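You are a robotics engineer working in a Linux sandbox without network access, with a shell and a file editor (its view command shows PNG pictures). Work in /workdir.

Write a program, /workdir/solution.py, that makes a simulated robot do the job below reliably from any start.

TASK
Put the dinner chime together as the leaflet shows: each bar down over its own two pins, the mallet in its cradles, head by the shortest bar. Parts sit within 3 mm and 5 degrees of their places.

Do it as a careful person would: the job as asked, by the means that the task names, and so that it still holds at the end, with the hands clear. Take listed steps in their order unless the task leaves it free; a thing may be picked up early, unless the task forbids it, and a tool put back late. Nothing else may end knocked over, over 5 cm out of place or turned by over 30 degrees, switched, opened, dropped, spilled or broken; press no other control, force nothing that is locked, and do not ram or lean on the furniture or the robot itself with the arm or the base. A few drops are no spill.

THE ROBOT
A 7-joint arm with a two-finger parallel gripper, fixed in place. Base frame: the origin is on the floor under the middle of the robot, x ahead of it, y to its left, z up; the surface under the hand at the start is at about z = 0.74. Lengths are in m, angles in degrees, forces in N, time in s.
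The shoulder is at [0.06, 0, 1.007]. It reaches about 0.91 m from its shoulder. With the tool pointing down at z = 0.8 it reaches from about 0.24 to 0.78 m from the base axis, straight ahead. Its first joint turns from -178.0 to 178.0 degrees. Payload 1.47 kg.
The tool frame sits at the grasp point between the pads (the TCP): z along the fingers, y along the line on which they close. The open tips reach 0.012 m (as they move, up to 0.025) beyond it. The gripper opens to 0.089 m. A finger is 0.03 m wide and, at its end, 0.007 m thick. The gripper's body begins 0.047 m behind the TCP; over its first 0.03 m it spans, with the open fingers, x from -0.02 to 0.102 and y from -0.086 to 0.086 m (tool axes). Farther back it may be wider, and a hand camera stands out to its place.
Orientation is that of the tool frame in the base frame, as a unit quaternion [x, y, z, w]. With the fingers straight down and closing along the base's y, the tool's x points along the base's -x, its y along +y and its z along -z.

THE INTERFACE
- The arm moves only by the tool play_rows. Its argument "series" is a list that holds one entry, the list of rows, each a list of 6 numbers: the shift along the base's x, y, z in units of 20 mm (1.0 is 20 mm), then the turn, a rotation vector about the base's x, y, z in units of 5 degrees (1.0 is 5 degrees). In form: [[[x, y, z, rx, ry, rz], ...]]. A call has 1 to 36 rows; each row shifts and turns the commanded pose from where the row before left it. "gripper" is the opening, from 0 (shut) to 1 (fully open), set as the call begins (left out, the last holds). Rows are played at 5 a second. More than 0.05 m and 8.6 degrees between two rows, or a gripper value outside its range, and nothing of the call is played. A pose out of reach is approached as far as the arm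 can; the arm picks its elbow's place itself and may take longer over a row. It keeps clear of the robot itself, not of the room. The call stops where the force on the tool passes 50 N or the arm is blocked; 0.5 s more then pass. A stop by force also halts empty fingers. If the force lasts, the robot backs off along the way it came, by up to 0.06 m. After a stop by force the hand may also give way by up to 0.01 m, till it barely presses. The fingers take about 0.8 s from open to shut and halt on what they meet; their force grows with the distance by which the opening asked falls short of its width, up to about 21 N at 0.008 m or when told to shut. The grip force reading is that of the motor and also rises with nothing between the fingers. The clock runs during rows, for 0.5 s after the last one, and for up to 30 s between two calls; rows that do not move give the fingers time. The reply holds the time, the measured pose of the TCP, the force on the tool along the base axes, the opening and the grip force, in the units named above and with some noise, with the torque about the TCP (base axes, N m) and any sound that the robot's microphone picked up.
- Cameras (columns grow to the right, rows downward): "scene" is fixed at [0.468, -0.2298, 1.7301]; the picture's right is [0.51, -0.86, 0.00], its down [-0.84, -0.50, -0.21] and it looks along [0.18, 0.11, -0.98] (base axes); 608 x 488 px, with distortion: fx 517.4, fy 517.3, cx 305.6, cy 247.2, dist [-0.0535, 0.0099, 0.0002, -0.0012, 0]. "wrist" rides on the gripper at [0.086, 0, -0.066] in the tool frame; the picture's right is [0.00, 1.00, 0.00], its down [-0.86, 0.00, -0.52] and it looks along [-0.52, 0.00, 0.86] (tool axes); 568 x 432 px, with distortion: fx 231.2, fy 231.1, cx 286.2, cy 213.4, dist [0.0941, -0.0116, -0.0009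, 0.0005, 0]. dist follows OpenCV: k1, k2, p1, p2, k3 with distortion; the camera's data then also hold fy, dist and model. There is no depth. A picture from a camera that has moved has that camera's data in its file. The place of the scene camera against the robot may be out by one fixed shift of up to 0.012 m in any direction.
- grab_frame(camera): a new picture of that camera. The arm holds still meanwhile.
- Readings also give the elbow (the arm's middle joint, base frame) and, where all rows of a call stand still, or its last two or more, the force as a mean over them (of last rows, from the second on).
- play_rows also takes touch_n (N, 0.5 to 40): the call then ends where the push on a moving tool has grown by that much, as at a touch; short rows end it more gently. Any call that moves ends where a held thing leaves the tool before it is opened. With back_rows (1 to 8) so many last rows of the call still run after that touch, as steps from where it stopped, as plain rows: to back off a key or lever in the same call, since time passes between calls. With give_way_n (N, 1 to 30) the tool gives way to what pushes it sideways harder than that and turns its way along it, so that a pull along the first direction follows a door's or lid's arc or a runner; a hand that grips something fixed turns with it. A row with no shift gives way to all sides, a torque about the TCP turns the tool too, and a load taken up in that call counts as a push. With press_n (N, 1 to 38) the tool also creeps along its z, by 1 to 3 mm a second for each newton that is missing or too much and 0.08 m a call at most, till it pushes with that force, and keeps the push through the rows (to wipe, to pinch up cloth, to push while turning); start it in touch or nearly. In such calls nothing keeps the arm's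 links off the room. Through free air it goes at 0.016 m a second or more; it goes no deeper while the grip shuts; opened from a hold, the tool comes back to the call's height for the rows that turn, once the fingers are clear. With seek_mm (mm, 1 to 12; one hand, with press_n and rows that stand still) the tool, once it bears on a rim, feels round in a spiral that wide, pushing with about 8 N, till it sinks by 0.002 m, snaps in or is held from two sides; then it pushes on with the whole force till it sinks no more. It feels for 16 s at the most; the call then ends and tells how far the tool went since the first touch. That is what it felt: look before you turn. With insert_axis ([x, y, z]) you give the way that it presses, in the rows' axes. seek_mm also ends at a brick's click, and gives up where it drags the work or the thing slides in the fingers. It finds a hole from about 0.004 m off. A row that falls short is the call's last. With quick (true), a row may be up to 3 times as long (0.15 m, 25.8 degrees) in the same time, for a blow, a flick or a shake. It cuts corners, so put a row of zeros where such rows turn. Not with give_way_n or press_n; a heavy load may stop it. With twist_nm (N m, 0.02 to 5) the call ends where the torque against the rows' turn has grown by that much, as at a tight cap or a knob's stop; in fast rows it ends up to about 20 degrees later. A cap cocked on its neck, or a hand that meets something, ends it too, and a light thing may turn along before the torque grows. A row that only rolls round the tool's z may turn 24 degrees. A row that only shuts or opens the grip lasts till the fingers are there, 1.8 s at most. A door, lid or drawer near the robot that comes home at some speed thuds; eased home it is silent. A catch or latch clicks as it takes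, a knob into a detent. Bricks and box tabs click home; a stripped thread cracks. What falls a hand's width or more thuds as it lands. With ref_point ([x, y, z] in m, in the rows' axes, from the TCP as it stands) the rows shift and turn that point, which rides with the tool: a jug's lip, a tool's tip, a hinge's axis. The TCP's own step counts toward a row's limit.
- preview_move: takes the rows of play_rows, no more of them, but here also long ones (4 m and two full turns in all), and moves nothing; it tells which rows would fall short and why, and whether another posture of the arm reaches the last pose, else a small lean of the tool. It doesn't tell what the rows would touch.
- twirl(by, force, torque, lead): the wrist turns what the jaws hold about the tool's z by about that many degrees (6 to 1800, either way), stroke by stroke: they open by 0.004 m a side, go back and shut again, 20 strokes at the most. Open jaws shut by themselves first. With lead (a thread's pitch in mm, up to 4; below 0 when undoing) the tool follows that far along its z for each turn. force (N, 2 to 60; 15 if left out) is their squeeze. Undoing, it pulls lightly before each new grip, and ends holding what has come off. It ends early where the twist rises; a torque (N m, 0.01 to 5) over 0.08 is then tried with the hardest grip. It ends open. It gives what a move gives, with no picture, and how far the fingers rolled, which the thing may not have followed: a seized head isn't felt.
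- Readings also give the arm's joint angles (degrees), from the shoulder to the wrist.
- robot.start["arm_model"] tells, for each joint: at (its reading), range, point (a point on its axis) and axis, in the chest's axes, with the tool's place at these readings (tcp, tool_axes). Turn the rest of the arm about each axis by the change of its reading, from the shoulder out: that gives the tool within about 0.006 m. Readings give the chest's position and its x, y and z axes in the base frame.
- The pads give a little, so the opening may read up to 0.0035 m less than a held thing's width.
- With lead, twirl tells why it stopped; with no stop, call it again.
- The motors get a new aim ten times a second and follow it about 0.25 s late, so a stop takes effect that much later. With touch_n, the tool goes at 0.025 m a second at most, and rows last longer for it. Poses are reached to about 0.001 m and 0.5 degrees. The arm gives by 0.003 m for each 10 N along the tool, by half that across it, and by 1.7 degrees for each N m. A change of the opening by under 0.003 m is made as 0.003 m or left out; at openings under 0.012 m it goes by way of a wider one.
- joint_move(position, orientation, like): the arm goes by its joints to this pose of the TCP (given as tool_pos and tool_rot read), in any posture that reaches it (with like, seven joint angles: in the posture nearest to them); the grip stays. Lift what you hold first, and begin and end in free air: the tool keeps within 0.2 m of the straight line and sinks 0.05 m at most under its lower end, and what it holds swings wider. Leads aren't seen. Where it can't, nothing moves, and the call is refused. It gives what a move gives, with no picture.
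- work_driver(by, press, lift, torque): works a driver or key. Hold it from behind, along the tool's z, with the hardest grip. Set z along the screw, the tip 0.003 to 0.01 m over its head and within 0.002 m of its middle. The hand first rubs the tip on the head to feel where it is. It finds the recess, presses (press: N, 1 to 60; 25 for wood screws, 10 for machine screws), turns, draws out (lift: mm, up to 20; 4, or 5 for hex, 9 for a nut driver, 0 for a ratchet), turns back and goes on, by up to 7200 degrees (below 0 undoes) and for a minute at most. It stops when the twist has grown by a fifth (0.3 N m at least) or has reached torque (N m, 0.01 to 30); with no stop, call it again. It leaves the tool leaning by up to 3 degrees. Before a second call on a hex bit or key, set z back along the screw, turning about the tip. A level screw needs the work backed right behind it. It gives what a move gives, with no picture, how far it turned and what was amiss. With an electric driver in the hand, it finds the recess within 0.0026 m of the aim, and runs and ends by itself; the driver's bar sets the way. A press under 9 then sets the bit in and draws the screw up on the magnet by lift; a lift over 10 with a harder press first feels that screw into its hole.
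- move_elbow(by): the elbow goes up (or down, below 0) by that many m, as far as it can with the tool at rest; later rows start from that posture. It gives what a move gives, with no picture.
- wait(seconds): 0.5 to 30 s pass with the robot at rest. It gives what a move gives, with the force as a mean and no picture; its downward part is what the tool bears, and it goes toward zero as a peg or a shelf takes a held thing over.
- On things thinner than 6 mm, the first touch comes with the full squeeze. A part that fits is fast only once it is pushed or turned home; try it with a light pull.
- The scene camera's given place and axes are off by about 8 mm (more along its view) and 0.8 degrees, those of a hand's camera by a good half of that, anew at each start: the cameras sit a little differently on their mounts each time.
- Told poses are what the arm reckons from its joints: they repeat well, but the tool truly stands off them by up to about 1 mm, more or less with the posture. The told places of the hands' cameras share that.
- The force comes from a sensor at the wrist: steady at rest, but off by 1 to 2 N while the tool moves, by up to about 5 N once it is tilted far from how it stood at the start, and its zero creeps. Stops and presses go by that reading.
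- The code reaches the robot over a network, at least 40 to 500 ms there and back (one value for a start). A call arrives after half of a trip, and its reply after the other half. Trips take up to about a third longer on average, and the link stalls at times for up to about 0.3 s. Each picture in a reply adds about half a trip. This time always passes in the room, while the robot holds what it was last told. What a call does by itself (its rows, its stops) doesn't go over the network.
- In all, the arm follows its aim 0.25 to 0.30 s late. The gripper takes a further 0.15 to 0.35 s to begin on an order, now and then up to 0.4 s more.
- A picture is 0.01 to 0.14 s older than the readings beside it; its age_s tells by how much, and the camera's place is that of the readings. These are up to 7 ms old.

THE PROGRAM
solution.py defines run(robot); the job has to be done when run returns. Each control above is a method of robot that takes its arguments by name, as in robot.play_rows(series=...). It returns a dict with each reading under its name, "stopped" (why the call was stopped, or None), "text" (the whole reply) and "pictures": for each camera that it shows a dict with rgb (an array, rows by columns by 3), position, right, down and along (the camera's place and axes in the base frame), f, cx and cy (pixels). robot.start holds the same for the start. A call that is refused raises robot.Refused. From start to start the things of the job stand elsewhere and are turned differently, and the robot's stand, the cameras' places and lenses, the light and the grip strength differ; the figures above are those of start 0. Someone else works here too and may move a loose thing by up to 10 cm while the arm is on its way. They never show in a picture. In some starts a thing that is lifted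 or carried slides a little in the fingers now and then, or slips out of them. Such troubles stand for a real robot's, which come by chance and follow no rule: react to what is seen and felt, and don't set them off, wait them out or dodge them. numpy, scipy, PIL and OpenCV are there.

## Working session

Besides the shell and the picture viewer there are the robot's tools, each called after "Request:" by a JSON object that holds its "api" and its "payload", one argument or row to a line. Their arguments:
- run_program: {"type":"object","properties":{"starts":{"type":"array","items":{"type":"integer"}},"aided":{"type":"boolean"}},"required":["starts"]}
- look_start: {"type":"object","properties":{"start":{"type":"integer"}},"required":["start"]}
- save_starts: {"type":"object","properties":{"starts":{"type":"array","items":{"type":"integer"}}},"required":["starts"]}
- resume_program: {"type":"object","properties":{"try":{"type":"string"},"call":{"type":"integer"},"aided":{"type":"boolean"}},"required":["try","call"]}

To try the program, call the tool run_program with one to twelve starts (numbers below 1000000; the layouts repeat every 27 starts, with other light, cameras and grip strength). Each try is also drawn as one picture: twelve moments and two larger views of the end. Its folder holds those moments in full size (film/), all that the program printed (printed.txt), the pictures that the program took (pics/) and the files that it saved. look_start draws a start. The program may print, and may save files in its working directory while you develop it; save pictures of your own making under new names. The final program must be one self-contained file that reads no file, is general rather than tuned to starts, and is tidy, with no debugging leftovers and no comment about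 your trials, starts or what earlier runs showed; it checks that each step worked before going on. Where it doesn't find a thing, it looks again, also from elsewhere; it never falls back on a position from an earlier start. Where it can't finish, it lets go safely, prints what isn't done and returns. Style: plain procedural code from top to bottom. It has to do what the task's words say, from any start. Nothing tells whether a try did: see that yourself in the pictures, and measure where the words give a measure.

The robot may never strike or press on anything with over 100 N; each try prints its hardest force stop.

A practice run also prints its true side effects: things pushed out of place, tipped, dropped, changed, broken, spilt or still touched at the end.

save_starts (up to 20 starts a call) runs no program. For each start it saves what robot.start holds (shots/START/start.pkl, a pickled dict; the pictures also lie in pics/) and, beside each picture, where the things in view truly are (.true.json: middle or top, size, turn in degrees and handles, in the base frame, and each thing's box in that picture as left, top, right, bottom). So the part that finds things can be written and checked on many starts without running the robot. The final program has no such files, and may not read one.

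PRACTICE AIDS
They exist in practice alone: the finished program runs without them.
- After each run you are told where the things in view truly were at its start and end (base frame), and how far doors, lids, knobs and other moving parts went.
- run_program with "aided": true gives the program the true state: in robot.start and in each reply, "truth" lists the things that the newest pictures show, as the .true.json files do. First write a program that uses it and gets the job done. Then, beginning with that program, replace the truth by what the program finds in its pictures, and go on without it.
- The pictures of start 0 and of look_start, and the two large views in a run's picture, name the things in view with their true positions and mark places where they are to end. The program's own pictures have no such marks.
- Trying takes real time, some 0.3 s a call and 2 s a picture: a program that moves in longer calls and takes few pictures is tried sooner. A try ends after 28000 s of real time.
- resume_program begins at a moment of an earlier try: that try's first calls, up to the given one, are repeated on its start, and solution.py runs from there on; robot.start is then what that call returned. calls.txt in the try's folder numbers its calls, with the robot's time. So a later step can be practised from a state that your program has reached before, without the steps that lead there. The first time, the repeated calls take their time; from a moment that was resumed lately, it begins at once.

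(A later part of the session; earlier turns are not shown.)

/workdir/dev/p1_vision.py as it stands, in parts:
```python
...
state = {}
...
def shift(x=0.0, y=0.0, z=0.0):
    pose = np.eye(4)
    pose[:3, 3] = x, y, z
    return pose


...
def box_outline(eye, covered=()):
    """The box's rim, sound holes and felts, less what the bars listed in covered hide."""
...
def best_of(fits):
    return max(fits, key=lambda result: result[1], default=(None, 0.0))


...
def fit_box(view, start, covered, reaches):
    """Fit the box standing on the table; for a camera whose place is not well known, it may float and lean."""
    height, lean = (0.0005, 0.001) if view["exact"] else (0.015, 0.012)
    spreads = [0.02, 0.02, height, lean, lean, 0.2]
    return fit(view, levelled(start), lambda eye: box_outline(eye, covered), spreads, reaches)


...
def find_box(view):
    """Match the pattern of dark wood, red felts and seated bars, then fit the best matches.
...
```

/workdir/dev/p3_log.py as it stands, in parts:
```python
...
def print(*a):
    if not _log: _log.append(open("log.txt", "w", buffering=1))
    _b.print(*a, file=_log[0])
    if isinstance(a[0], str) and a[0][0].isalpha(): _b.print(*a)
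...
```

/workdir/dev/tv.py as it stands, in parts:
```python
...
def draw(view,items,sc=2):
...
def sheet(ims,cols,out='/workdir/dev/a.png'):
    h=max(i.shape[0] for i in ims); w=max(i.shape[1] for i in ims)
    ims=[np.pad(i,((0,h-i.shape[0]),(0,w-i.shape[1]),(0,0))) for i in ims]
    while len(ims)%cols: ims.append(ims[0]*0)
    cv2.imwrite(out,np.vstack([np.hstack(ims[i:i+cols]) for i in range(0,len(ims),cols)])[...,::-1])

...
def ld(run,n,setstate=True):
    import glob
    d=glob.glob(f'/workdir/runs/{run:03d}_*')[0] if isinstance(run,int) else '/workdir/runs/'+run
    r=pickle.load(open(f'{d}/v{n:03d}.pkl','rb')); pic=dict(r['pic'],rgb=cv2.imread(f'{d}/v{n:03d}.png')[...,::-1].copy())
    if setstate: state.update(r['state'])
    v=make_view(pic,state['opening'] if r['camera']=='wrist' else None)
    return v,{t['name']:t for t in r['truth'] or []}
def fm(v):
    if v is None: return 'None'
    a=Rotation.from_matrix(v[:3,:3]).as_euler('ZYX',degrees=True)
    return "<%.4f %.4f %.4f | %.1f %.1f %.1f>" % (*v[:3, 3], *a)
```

View /workdir/runs/009_start18/film.png

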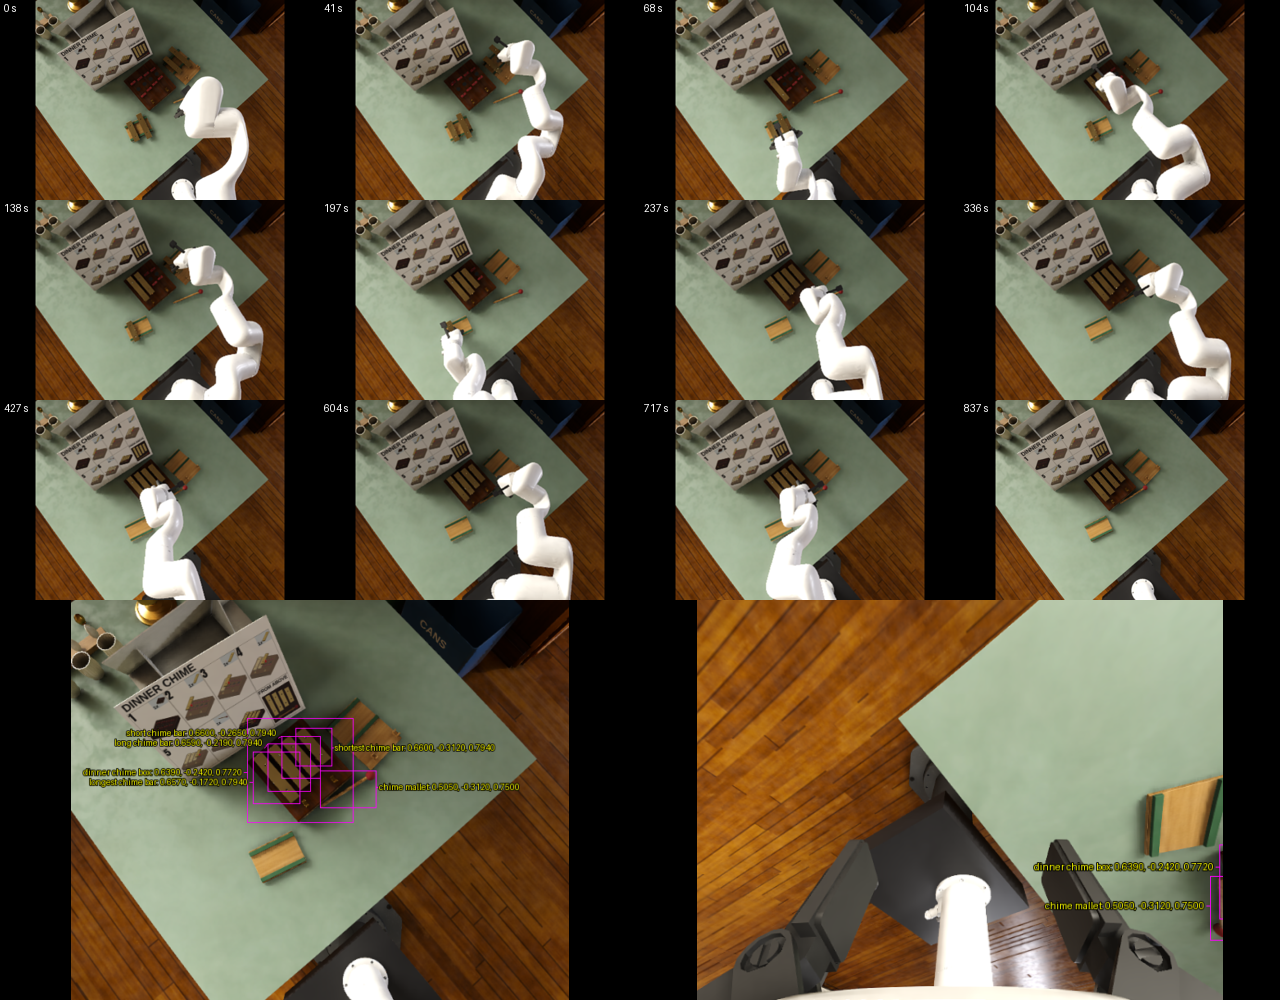

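```bash
cd /workdir; awk '/>> fit_part \(3, 0\)/{f=1} f' runs/009_start11/log.txt | head -60 | cut -c1-200; echo; awk '/>> fit_part \(3, 0\)/{f=1} f' runs/009_start14/log.txt | head -75 | cut -c1-200
```

```text
>> fit_part (3, 0)
    #86 t130 rows11 {'gripper': 1.0} <0.6609 0.1144 0.8608 | -20.7 25.2 0.0> F [0.46, 0.19, -0.69] op 0.0888 J [59, 33, -48, 113, 19, 24, 24] 
    #87 picture wrist
  find_parts = {3:<0.6882 0.1040 0.7570 | 159.1 1.4 1.7>}  (0.2s)
  off_seat = (0.2067, 0.0382)  (0.0s)
>> pick (3, <0.6882 0.1040 0.7570 | 159.1 1.4 1.7>, 0)
  plan_grip = (<0.6848 0.1060 0.7775 | -20.9 26.4 -1.7>, 0.0460, <-0.0056 0.0000 0.0201 | -180.0 -25.0 0.0>)  (0.0s)
    #88 t132 rows6 {'gripper': 0.52} <0.6843 0.1060 0.8533 | -20.9 26.5 -2.0> F [0.52, -0.02, -0.8] op 0.0459 J [55, 38, -46, 108, 19, 25, 24] 
    #89 t134 rows8 {'touch_n': 4.0, 'gripper': 0.52} <0.6850 0.1055 0.8281 | -21.0 26.1 -1.3> F [0.38, -0.08, -0.72] op 0.0459 J [52, 40, -43, 108, 21, 22, 24] 
    #90 picture wrist
  refit = <0.6882 0.1042 0.7564 | 159.0 0.7 1.6>  (0.0s)
  plan_grip = (<0.6850 0.1061 0.7770 | -21.0 25.7 -1.6>, 0.0460, <-0.0056 0.0000 0.0201 | -180.0 -25.0 0.0>)  (0.0s)
    #91 t136 rows7 {'touch_n': 4.0, 'gripper': 0.52} <0.6850 0.1064 0.8071 | -21.0 25.9 -1.8> F [0.46, -0.14, -0.63] op 0.0459 J [51, 42, -41, 108, 22, 20, 24] 
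    #92 picture wrist
  refit = <0.6883 0.1042 0.7561 | 159.1 0.0 1.6>  (0.0s)
    #93 t139 rows9 {'touch_n': 4.0} <0.6850 0.1066 0.7765 | -20.9 25.4 -1.7> F [0.44, -0.1, -0.67] op 0.0459 J [48, 45, -38, 107, 23, 18, 23] 
    #94 picture wrist
  refit = <0.6885 0.1040 0.7561 | 158.9 -0.4 1.5>  (0.0s)
    #95 t141 rows3 {'gripper': 0.0} <0.6850 0.1065 0.7767 | -21.0 25.4 -1.5> F [0.35, -0.14, -0.55] op 0.0319 J [48, 45, -38, 107, 23, 18, 23] 
    #96 t142 rows6 {} <0.6853 0.1069 0.8017 | -20.9 25.4 -1.7> F [0.3, -0.23, -1.38] op 0.0319 J [50, 42, -40, 108, 22, 20, 24] 
    #97 picture wrist
      TRUTH shortest chime bar ([0.689, 0.105, 0.781], -111.0, 0)
  measure_in_hand = True (-0.0051, 0.0002, 0.0205) tip -25.8 <0.6889 0.1047 0.7810 | 159.1 -0.4 1.7> (0.4s)
  pick = True  (0.6s)
>> set_in (3)
  off_seat = (0.2075, 0.0136)  (0.0s)
    #98 t145 rows6 {} <0.6849 0.1064 0.8536 | -20.9 25.4 -1.7> F [0.22, -0.24, -1.48] op 0.0319 J [55, 38, -46, 107, 20, 26, 24] 
    #99 t147 rows9 {} <0.6285 -0.0848 0.8539 | -6.9 25.9 0.1> F [0.37, -0.47, -1.37] op 0.0319 J [19, 19, -25, 126, 30, 13, -25] 
    #100 picture wrist
      TRUTH shortest chime bar ([0.633, -0.085, 0.834], -97.0, 2)
  measure_in_hand = True (-0.0043, 0.0002, 0.0190) tip -24.6 <0.6328 -0.0855 0.8349 | 173.1 1.4 -0.0> (0.0s)
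  update_box = True <0.6441 -0.1573 0.7400 | 83.4 -0.0 -0.0> (0.0s)
  off_seat = (0.0013, 0.0412)  (0.0s)
    #101 t150 rows7 {'touch_n': 4.0} <0.6277 -0.0863 0.8334 | -6.7 24.8 -0.1> F [0.4, -0.25, -1.22] op 0.0319 J [16, 21, -22, 125, 33, 12, -27] 
    #102 picture wrist
      TRUTH shortest chime bar ([0.631, -0.087, 0.813], -97.0, 2)
  measure_in_hand = True (-0.0043, 0.0000, 0.0189) tip -24.7 <0.6317 -0.0868 0.8144 | 173.4 0.1 0.1> (0.0s)
  find_box = None  (0.1s)
  update_box = True <0.6439 -0.1573 0.7403 | 83.4 -0.0 0.0> (0.2s)
  off_seat = (0.0005, 0.0196)  (0.0s)
    #103 t152 rows7 {'touch_n': 3.0} <0.6287 -0.0854 0.8152 | -6.8 25.0 0.1> F [0.2, -0.1, 0.1] op 0.0319 J [13, 24, -18, 125, 36, 9, -30] ["stopped in row 6: the force on the tool changed by as much 
    #104 t153 rows6 {'touch_n': 3.0} <0.6288 -0.0854 0.8151 | -6.7 25.0 -0.0> F [-0.1, -0.1, -0.3] op 0.0319 J [13, 24, -18, 125, 36, 9, -30] ["stopped in row 2: the force on the tool changed by as mu
    #105 picture wrist
      TRUTH shortest chime bar ([0.633, -0.086, 0.795], -97.0, 1)
  measure_in_hand = True (-0.0040, 0.0003, 0.0188) tip -24.5 <0.6331 -0.0862 0.7964 | 173.4 0.5 0.1> (0.0s)
  find_box = None  (0.1s)
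  update_box = False <0.6439 -0.1573 0.7403 | 83.4 -0.0 0.0> (0.2s)
the shortest bar or the box is not to be seen
  set_in = False  (0.5s)
>> put_back (3)
    #106 t154 rows3 {'gripper': 0.0} <0.6288 -0.0854 0.8151 | -6.7 25.0 -0.0> F [0.24, -0.17, -0.51] op 0.0319 J [13, 24, -18, 125, 36, 9, -30] 
    #107 t156 rows6 {} <0.6291 -0.0852 0.8534 | -6.7 25.0 -0.0> F [0.29, -0.22, -1.08] op 0.0319 J [18, 19, -25, 125, 29, 14, -24] 
    #108 t158 rows9 {} <0.6839 0.1067 0.8537 | -21.1 25.2 -1.4> F [0.25, -0.13, -1.37] op 0.0319 J [53, 36, -44, 108, 17, 26, 26] 
    #109 t163 rows19 {'touch_n': 3.0} <0.6841 0.1062 0.7766 | -21.1 25.3 -1.4> F [-0.3, 0.0, 0.2] op 0.0319 J [47, 44, -37, 108, 21, 17, 24] ["stopped in row 18: the force on the tool changed by as mu
    #110 t164 rows6 {'touch_n': 3.0} <0.6846 0.1060 0.7766 | -21.1 25.3 -1.4> F [-0.3, -0.2, 0.0] op 0.0319 J [47, 44, -37, 108, 21, 17, 24] ["stopped in row 3: the force on the tool changed by as muc
    #111 t165 rows3 {'gripper': 0.45} <0.6846 0.1060 0.7766 | -21.1 25.3 -1.4> F [0.25, -0.2, -0.4] op 0.0403 J [47, 44, -37, 108, 21, 17, 24] 
    #112 t167 rows6 {} <0.6845 0.1063 0.8166 | -21.1 25.3 -1.4> F [0.18, -0.23, -0.38] op 0.0403 J [50, 40, -40, 108, 19, 22, 25] 
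  put_back = None  (0.1s)
  fit_part = False  (1.5s)
>> fit_part (3, 1)

>> fit_part (3, 0)
    #98 t188 rows8 {} <0.4197 -0.1496 1.0205 | -22.7 0.4 0.1> F [-0.96, 0.37, 0.33] op 0.0404 J [-54, -20, 28, 126, 10, 72, -8] 
    #99 joint_move [0.4197, -0.1502, 1.0203] [-22.0, -17.0, -0.0, 126.0, 0.0, 72.0, 0.0] None
    #100 t193 rows13 {'gripper': 1.0} <0.6708 -0.0410 0.8592 | 8.5 25.0 0.1> F [0.3, 0.4, 0.12] op 0.0888 J [-15, 22, 11, 117, 6, 17, -20] 
    #101 picture wrist
  find_parts = {3:<0.7001 -0.0407 0.7576 | -173.0 0.4 0.5>}  (0.2s)
  off_seat = (0.2353, 0.0370)  (0.0s)
>> pick (3, <0.7001 -0.0407 0.7576 | -173.0 0.4 0.5>, 0)
  plan_grip = (<0.6965 -0.0409 0.7781 | 7.0 25.4 -0.5>, 0.0460, <-0.0056 0.0000 0.0201 | -180.0 -25.0 0.0>)  (0.0s)
    #102 t196 rows6 {'gripper': 0.52} <0.6964 -0.0406 0.8535 | 6.9 25.5 -0.7> F [-0.22, 0.06, 0.21] op 0.046 J [-11, 26, 8, 112, 4, 17, -16] 
    #103 t198 rows8 {'touch_n': 4.0, 'gripper': 0.52} <0.6965 -0.0416 0.8285 | 6.9 25.5 -0.7> F [-0.39, 0.49, 0.3] op 0.046 J [-11, 29, 8, 112, 4, 14, -16] 
    #104 picture wrist
  refit = <0.7002 -0.0408 0.7579 | -173.0 0.6 0.5>  (0.0s)
  plan_grip = (<0.6966 -0.0411 0.7785 | 7.0 25.6 -0.5>, 0.0460, <-0.0056 0.0000 0.0201 | -180.0 -25.0 0.0>)  (0.0s)
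    #105 t201 rows7 {'touch_n': 4.0, 'gripper': 0.52} <0.6969 -0.0412 0.8082 | 7.4 25.1 -0.6> F [-0.31, 0.35, 0.36] op 0.046 J [-12, 32, 8, 111, 4, 12, -17] 
    #106 picture wrist
  refit = <0.7000 -0.0408 0.7578 | -173.0 0.8 0.3>  (0.0s)
    #107 t205 rows8 {'touch_n': 4.0} <0.6962 -0.0414 0.7785 | 7.0 25.8 -0.4> F [-0.29, 0.57, 0.3] op 0.046 J [-12, 36, 8, 112, 4, 8, -17] 
    #108 picture wrist
  refit = <0.7000 -0.0409 0.7572 | -173.1 0.1 0.2>  (0.0s)
    #109 t207 rows3 {'gripper': 0.0} <0.6962 -0.0414 0.7785 | 7.0 25.8 -0.4> F [-0.42, 0.61, 0.39] op 0.032 J [-12, 36, 8, 112, 4, 8, -17] 
    #110 t209 rows6 {} <0.6961 -0.0413 0.8034 | 7.0 25.8 -0.4> F [-0.36, 0.3, -0.8] op 0.032 J [-12, 32, 8, 112, 4, 10, -17] 
    #111 picture wrist
      TRUTH shortest chime bar ([0.7, -0.041, 0.781], -83.0, 0)
  measure_in_hand = True (-0.0058, -0.0002, 0.0207) tip -25.9 <0.6999 -0.0408 0.7822 | -173.1 -0.1 0.5> (0.0s)
  pick = True  (0.2s)
>> set_in (3)
the shortest bar cannot be set in as it lies in the hand
  set_in = False  (0.0s)
>> put_back (3)
    #112 t211 rows3 {'gripper': 0.0} <0.6960 -0.0413 0.8033 | 7.0 25.7 -0.4> F [-0.33, 0.28, -0.84] op 0.032 J [-12, 32, 8, 112, 4, 10, -17] 
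    #113 t214 rows8 {'touch_n': 3.0} <0.6963 -0.0412 0.7783 | 7.0 25.7 -0.4> F [0.1, 0.3, 0.9] op 0.032 J [-12, 36, 8, 112, 4, 8, -17] ["stopped in row 7: the force on the tool changed by as much as w
    #114 t215 rows6 {'touch_n': 3.0} <0.6964 -0.0412 0.7783 | 7.0 25.7 -0.4> F [0.0, 0.2, 0.9] op 0.032 J [-12, 36, 8, 112, 4, 8, -17] ["stopped in row 2: the force on the tool changed by as much as w
    #115 t217 rows3 {'gripper': 0.45} <0.6964 -0.0412 0.7783 | 7.0 25.7 -0.4> F [-0.14, 0.17, 0.63] op 0.0404 J [-12, 36, 8, 112, 4, 8, -17] 
    #116 t219 rows6 {} <0.6958 -0.0409 0.8183 | 7.0 25.7 -0.4> F [-0.13, 0.13, 0.35] op 0.0404 J [-12, 31, 8, 112, 4, 12, -16] 
  put_back = None  (0.0s)
  fit_part = False  (0.5s)
>> fit_part (3, 1)
    #117 t221 rows6 {} <0.6963 -0.0412 0.8535 | 7.0 25.7 -0.4> F [-0.04, 0.29, 0.45] op 0.0404 J [-12, 26, 9, 112, 4, 17, -16] 
    #118 t224 rows11 {'gripper': 1.0} <0.4641 -0.1553 0.8789 | -20.8 25.0 0.3> F [-0.59, 0.42, 0.52] op 0.0888 J [-19, -10, -2, 155, 0, 10, 0] 
    #119 picture wrist
      TRUTH shortest chime bar ([0.7, -0.041, 0.756], -83.0, 0)
  update_box = True <0.4921 -0.1665 0.7400 | 89.8 0.0 -0.0> (0.0s)
    #120 t228 rows10 {'gripper': 1.0} <0.6705 -0.0441 0.8597 | 6.8 24.7 -0.2> F [0.05, 0.26, 0.31] op 0.0888 J [-11, 22, 7, 117, 8, 17, -19] 
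    #121 picture wrist
  find_parts = {3:<0.7003 -0.0409 0.7578 | -173.0 0.5 0.1>}  (0.2s)
  off_seat = (0.2357, 0.0371)  (0.0s)
>> pick (3, <0.7003 -0.0409 0.7578 | -173.0 0.5 0.1>, 1)
  plan_grip = (<0.6868 -0.0425 0.7779 | 7.0 20.5 -0.1>, 0.0460, <0.0057 -0.0000 0.0235 | -180.0 -20.0 0.0>)  (0.0s)
    #122 t231 rows6 {'gripper': 0.52} <0.6867 -0.0434 0.8530 | 6.8 20.9 -0.4> F [-0.01, 0.23, 0.3] op 0.046 J [-9, 26, 5, 110, 4, 24, -16] 
    #123 t234 rows8 {'touch_n': 4.0, 'gripper': 0.52} <0.6869 -0.0412 0.8280 | 7.3 20.6 0.4> F [-0.41, 0.34, 0.19] op 0.046 J [-10, 29, 6, 110, 5, 22, -17] 
    #124 picture wrist
  refit = <0.7002 -0.0409 0.7574 | -173.1 0.4 0.1>  (0.0s)
  plan_grip = (<0.6868 -0.0425 0.7775 | 6.9 20.4 -0.1>, 0.0460, <0.0057 -0.0000 0.0235 | -180.0 -20.0 0.0>)  (0.0s)
    #125 t236 rows7 {'touch_n': 4.0, 'gripper': 0.52} <0.6865 -0.0434 0.8080 | 6.6 20.4 -0.1> F [-0.25, 0.35, 0.25] op 0.046 J [-9, 31, 5, 110, 5, 19, -16] 
    #126 picture wrist
  refit = <0.7002 -0.0409 0.7572 | -173.1 0.2 0.2>  (0.0s)
    #127 t240 rows9 {'touch_n': 4.0} <0.6869 -0.0428 0.7771 | 6.6 20.4 -0.1> F [-0.37, 0.09, 0.32] op 0.046 J [-9, 35, 5, 110, 5, 16, -16] 
    #128 picture wrist
  refit = <0.7002 -0.0409 0.7573 | -173.0 0.4 -0.0>  (0.0s)
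    #129 t243 rows3 {'gripper': 0.0} <0.6869 -0.0428 0.7772 | 6.8 20.4 -0.1> F [-0.42, 0.1, 0.47] op 0.032 J [-9, 35, 5, 110, 5, 16, -16] 
    #130 t245 rows6 {} <0.6864 -0.0423 0.8018 | 6.6 20.4 -0.1> F [-0.4, 0.2, -0.62] op 0.032 J [-9, 32, 5, 110, 5, 18, -16] 
    #131 picture wrist
      TRUTH shortest chime bar ([0.7, -0.04, 0.781], -83.0, 0)
  measure_in_hand = True (0.0053, 0.0000, 0.0231) tip -20.1 <0.6993 -0.0409 0.7820 | -173.0 0.3 0.2> (0.0s)
  pick = True  (0.2s)
>> set_in (3)
  off_seat = (0.2348, 0.0128)  (0.0s)
    #132 t248 rows6 {} <0.6866 -0.0421 0.8531 | 6.6 20.4 -0.1> F [-0.64, 0.36, -0.44] op 0.032 J [-9, 26, 5, 109, 4, 25, -16] 
    #133 t251 rows10 {} <0.4598 -0.0977 0.8527 | -0.2 19.9 0.0> F [-0.51, 0.3, -0.56] op 0.032 J [-17, -9, 4, 155, 20, 15, -31] 
    #134 picture wrist
      TRUTH shortest chime bar ([0.473, -0.097, 0.832], -90.0, 1)
  measure_in_hand = True (0.0056, -0.0004, 0.0231) tip -19.9 <0.4729 -0.0973 0.8329 | 180.0 0.0 -0.0> (0.0s)
  update_box = True <0.4919 -0.1662 0.7400 | 89.8 -0.0 0.0> (0.0s)
  off_seat = (0.0008, 0.0385)  (0.0s)
```

```bash
cd /workdir; cat dev/t13.py; grep -n "not to be seen" -B8 runs/009_start14/log.txt | cut -c1-170; cat > /tmp/a.py <<'E'
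exec(open('/workdir/dev/tv.py').read())
ims=[]
for run,n in (('009_start11',105),('009_start11',102),('009_start18',152),('009_start18',162)):
    v,t=ld(run,n)
    cov=[0,1,2,3]
    b,s=fit_box(v,state['box'],cov,(3,2,2)); print(fm(b),s,t['dinner chime box']['centre'])
    ims.append(draw(v,[(b,lambda e:box_outline(e,cov))],1.5) if False else cv2.resize(draw(v,[(b,lambda e:box_outline(e,cov))],2),None,fx=.75,fy=.75,interpolation=cv2.INTER_AREA))
sheet(ims,2)
E
python3 /tmp/a.py
```

```text
exec(open('/workdir/dev/tv.py').read()); exec(open('/workdir/dev/p2_motion.py').read())
import glob
for run in sys.argv[1:]:
    ns=sorted(int(f[-7:-4]) for f in glob.glob(f'/workdir/runs/{run}/v*.pkl'))
    out=[]; tb=None
    for n in ns:
        v,T=ld(run,n)
        tb=T.get('dinner chime box',tb)
        if not v['wrist'] or state['box'] is None or not over_box(state['tool'][:3,3],0.1): continue
        if abs(wrap(bearing(state['box'][:3,0])-tb['yaw']))>20: continue
        cov=state['seated']|({state['in_hand'][0]} if state['in_hand'] else set())
        s0=fit_box(v,state['box'],cov,(3,2,2))[1]
        ok=update_box(v,cov)
        e=np.linalg.norm(state['box'][:2,3]-tb['centre'][:2])*1000
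        if s0<0.85 or not ok or e>1.8: out.append('%d:%.2f,%s,%.1f'%(n,s0,ok,e))
    print(run,len(ns),out)
305-  update_box = True <0.4919 -0.1662 0.7400 | 89.8 -0.0 0.0> (0.0s)
306-  off_seat = (0.0008, 0.0385)  (0.0s)
307-    #135 t253 rows6 {'touch_n': 4.0} <0.4587 -0.0972 0.8347 | -0.2 19.9 0.0> F [0.14, 0.24, -0.55] op 0.032 J [-15, -6, 3, 156, 23, 11, -34] 
308-    #136 picture wrist
309-      TRUTH shortest chime bar ([0.472, -0.097, 0.814], -90.0, 1)
310-  measure_in_hand = True (0.0056, -0.0002, 0.0231) tip -19.9 <0.4718 -0.0970 0.8149 | 180.0 -0.0 -0.0> (0.0s)
311-  find_box = None  (0.1s)
312-  update_box = False <0.4919 -0.1662 0.7400 | 89.8 -0.0 0.0> (0.2s)
313:the shortest bar or the box is not to be seen
<0.6439 -0.1573 0.7401 | 83.3 0.0 0.0> 0.5 [0.644, -0.157, 0.772]
<0.6436 -0.1572 0.7401 | 83.4 -0.0 0.0> 0.65 [0.644, -0.157, 0.772]
<0.6428 -0.2425 0.7400 | -88.9 0.0 -0.0> 0.5972222222222223 [0.639, -0.242, 0.772]
<0.6426 -0.2429 0.7400 | -88.9 -0.0 0.0> 0.42361111111111116 [0.639, -0.242, 0.772]
```

View /workdir/dev/a.png

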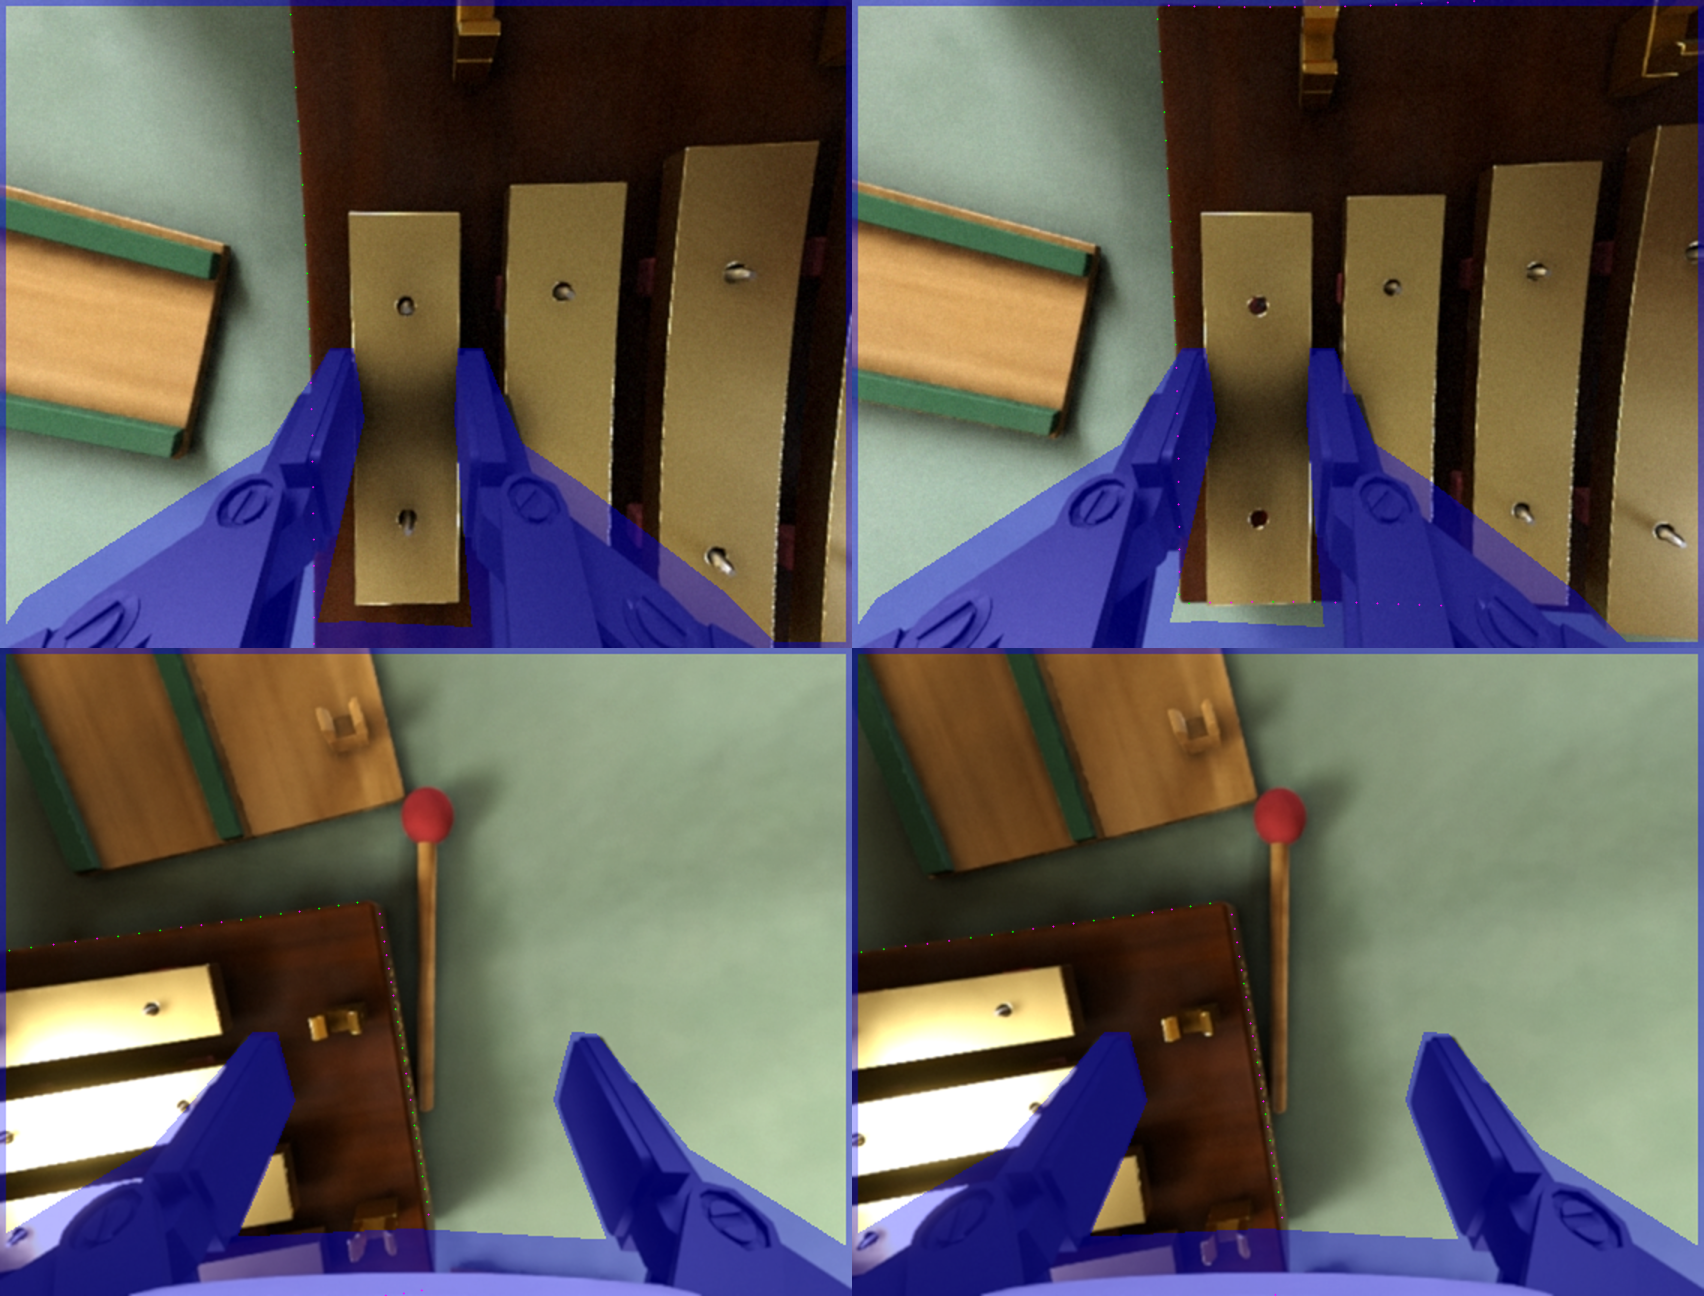

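```bash
cd /workdir; cat > dev/t16.py <<'E'
exec(open('/workdir/dev/tv.py').read()); exec(open('/workdir/dev/p2_motion.py').read())
import glob,re,os
from multiprocessing import Pool
def job(run):
    L=open(f'/workdir/runs/{run}/log.txt').read().split('\n'); n=None; out=[]; tb=None; part=None
    todo=[]
    for l in L:
        m=re.match(r'\s+#(\d+) picture',l)
        if m: n=int(m[1])
        if l.startswith('>> fit_part'): part=int(l[13])
        if l.startswith('  update_box'): todo.append((n,part))
    for n,part in todo:
        v,T=ld(run,n)
        tb=T.get('dinner chime box')
        if tb is None: continue
        old=state['box']
        near=state['in_hand'] is not None or state['opening']<0.07
        cov=state['seated']|({part} if near else {0,1,2,3})
        fits=[fit_box(v,old,cov,(3,2,2))]
        if fits[0][1]<.85:
            starts = [start for start in (state["box"], find_box(v)) if start is not None]
            fits += [fit_box(v, start @ shift(y=aside), cov, (6, 3, 2, 2)) for start in starts for aside in (0, -0.006, 0.006)]
        b,s=best_of(fits)
        e=lambda p:np.linalg.norm(p[:2,3]-tb['centre'][:2])*1000
        out.append((run,n,part,near,fits[0][1],e(fits[0][0]),s,e(b),e(old)))
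    return out
runs=[os.path.basename(d) for p in sys.argv[1:] for d in sorted(glob.glob('/workdir/runs/'+p+'*')) if os.path.exists(d+'/log.txt')]
R=sum(Pool(2).map(job,runs),[]); pickle.dump(R,open('/tmp/R.pkl','wb'))
A=np.array([r[4:] for r in R])
for lo in np.arange(0,1,.1):
    m=(A[:,2]>=lo)&(A[:,2]<lo+.1+1e-9*(lo>.85))
    if m.any(): print('%.1f'%lo,m.sum(),'err',np.percentile(A[m,3],[50,90,100]).round(1),'old',np.percentile(A[m,4],[50,90,100]).round(1))
for r in R:
    if r[6]<.62 or r[7]>1.9: print(r[:4],np.round(r[4:],2))
E
OMP_NUM_THREADS=1 python3 dev/t16.py 008_ 009_ | cut -c1-120
```

```text
0.5 14 err [5.6 5.8 6. ] old [0.4 0.7 0.7]
0.6 6 err [0.6 3.1 5.5] old [0.5 1.1 1.6]
0.7 25 err [0.5 5.5 6.2] old [0.5 0.9 1.2]
0.8 88 err [0.6 1.5 2.6] old [0.6 1.5 2.7]
0.9 428 err [0.7 1.3 3.4] old [  0.7   1.4 114.1]
('008_start3', 136, 4, True) [0.9  1.92 0.9  1.92 1.76]
('008_start3', 138, 4, True) [0.94 1.91 0.94 1.91 1.92]
('009_start11', 105, 3, True) [0.5  0.31 0.5  0.31 0.33]
('009_start11', 135, 3, True) [0.55 0.55 0.55 0.55 0.31]
('009_start11', 167, 3, True) [0.6  0.03 0.6  0.03 0.4 ]
('009_start11', 196, 3, True) [0.6  0.34 0.6  0.34 0.24]
('009_start11', 228, 3, True) [0.5  0.07 0.5  0.07 0.16]
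('009_start14', 136, 3, True) [0.6  0.43 0.6  0.43 0.18]
('009_start17', 140, 4, True) [0.94 2.13 0.94 2.13 1.67]
('009_start18', 152, 4, False) [0.6  3.79 0.73 6.17 0.59]
('009_start18', 162, 4, False) [0.42 3.72 0.56 5.96 0.49]
('009_start18', 175, 4, False) [0.56 3.88 0.68 5.52 0.52]
('009_start18', 187, 4, False) [0.52 3.46 0.58 5.58 0.49]
('009_start18', 200, 4, False) [0.54 3.52 0.59 5.63 0.35]
('009_start18', 213, 4, False) [0.49 3.28 0.56 5.52 0.43]
('009_start18', 226, 4, False) [0.58 3.68 0.58 3.68 0.66]
('009_start18', 241, 4, False) [0.45 3.93 0.58 5.45 0.68]
('009_start18', 254, 4, False) [0.44 3.81 0.71 5.6  0.52]
('009_start18', 264, 4, False) [0.51 3.48 0.54 5.49 0.4 ]
('009_start18', 277, 4, False) [0.51 3.62 0.52 5.88 0.57]
('009_start18', 293, 4, False) [0.4  3.67 0.55 5.72 0.4 ]
('009_start18', 306, 4, False) [0.41 3.45 0.59 5.73 0.66]
('009_start18', 319, 4, False) [0.4  3.96 0.71 5.65 0.58]
('009_start18', 329, 4, False) [0.47 3.57 0.72 5.47 0.55]
('009_start18', 339, 4, False) [0.48 5.17 0.56 5.6  0.44]
('009_start4', 23, 0, True) [0.95 2.7  0.95 2.7  1.33]
('009_start4', 25, 0, True) [0.88 2.59 0.88 2.59 2.7 ]
('009_start4', 28, 0, True) [0.97 2.59 0.97 2.59 2.59]
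('009_start4', 31, 0, True) [0.96 2.5  0.96 2.5  2.59]
('009_start4', 46, 1, True) [0.98 2.64 0.98 2.64 2.5 ]
('009_start4', 48, 1, True) [0.98 2.63 0.98 2.63 2.64]
('009_start4', 51, 1, True) [0.99 2.62 0.99 2.62 2.63]
('009_start4', 54, 1, True) [0.99 2.54 0.99 2.54 2.62]
('009_start4', 69, 2, True) [0.98 2.72 0.98 2.72 2.54]
('009_start4', 71, 2, True) [1.   2.58 1.   2.58 2.72]
('009_start4', 73, 2, True) [1.   2.76 1.   2.76 2.58]
('009_start4', 76, 2, True) [1.   2.84 1.   2.84 2.76]
('009_start4', 79, 2, True) [1.   2.6  1.   2.6  2.84]
('009_start4', 94, 3, True) [1.   2.55 1.   2.55 2.6 ]
('009_start4', 96, 3, True) [1.   3.33 1.   3.33 2.55]
('009_start4', 99, 3, True) [1.   3.42 1.   3.42 3.33]
('009_start4', 102, 3, True) [1.   2.54 1.   2.54 3.42]
('009_start4', 117, 4, True) [0.76 2.32 0.94 2.68 2.54]
('009_start4', 119, 4, True) [0.92 2.39 0.92 2.39 2.68]
('009_start4', 121, 4, True) [0.93 2.18 0.93 2.18 2.39]
('009_start4', 124, 4, True) [0.91 2.37 0.91 2.37 2.18]
('009_start4', 127, 4, True) [1.   2.54 1.   2.54 2.37]
('009_start4', 129, 4, False) [0.92 2.84 0.92 2.84 2.54]
```

```bash
cd /workdir; python3 - <<'E'
import glob,re,numpy as np
for f in sorted(glob.glob('runs/00[789]*/log.txt')):
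    L=open(f).read().split('\n'); part=None; grab=None; prev=None
    for i,l in enumerate(L):
        if l.startswith('>> fit_part'): part=l[12:]
        m=re.match(r'\s+#(\d+) t(\d+) rows(\d+) (\{.*?\}) <(\S+) (\S+) (\S+)',l)
        if m:
            p=np.array([float(x) for x in m.groups()[4:]])
            if "'gripper': 0.0" in m[4] and 'op 0.0 ' not in l: grab=p; tg=int(m[2])
            if 'left the tool' in l:
                nxt=[x.strip()[6:] for x in L[i:i+25] if 'TRUTH' in x and 'rest' not in x and 'box' not in x][:1]
                print(f.split('/')[1],part,'dt',int(m[2])-tg,'d',(p-grab).round(3),re.search(r'row (\d+)',l)[1],'/',m[3],nxt)
E
```

```text
008_start13 (4, 0) dt 1 d [-0.     0.     0.025] 5 / 6 ['chime mallet ([0.557, -0.457, 0.763], -92.0, 9)']
008_start2 (0, 0) dt 4 d [-0.     0.001  0.071] 4 / 6 ['longest chime bar ([0.683, -0.501, 0.756], -93.0, 0)']
008_start2 (1, 0) dt 2 d [0.    0.    0.025] 6 / 6 []
008_start2 (4, 0) dt 4 d [-0.    -0.001  0.078] 5 / 6 ['chime mallet ([0.569, -0.454, 0.763], -99.0, 27)']
008_start2 (4, 1) dt 2 d [-0.     0.     0.025] 5 / 6 ['chime mallet ([0.568, -0.452, 0.763], -99.0, 27)']
008_start5 (2, 0) dt 8 d [-0.149  0.144  0.075] 12 / 19 ['short chime bar ([0.545, -0.328, 0.744], -91.0, 0)']
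008_start6 (0, 0) dt 2 d [ 0.    -0.     0.024] 6 / 6 []
008_start6 (2, 0) dt 2 d [0.    0.    0.025] 6 / 6 ['short chime bar ([0.643, -0.543, 0.756], -98.0, 0)']
008_start6 (2, 1) dt 2 d [0.    0.    0.025] 5 / 6 ['short chime bar ([0.641, -0.543, 0.756], -101.0, 0)']
008_start6 (2, 2) dt 4 d [-0.     0.     0.074] 5 / 6 ['short chime bar ([0.641, -0.545, 0.756], -104.0, 0)']
009_start14 (2, 0) dt 2 d [-0.     0.     0.024] 5 / 6 []
009_start17 (0, 0) dt 2 d [0.    0.    0.025] 6 / 6 ['longest chime bar ([0.71, -0.52, 0.756], -93.0, 0)']
009_start18 (2, 0) dt 1 d [0.    0.    0.025] 5 / 6 ['short chime bar ([0.647, -0.428, 0.756], -83.0, 0)']
009_start18 (4, 0) dt 8 d [0.079 0.097 0.092] 5 / 8 ['chime mallet ([0.505, -0.312, 0.75], -98.0, 52)']
009_start22 (0, 0) dt 4 d [-0.     0.     0.073] 5 / 6 ['longest chime bar ([0.738, -0.541, 0.756], -100.0, 0)']
009_start22 (1, 0) dt 2 d [ 0.    -0.     0.024] 6 / 6 []
009_start8 (3, 0) dt 2 d [ 0.    -0.     0.025] 5 / 6 []
```

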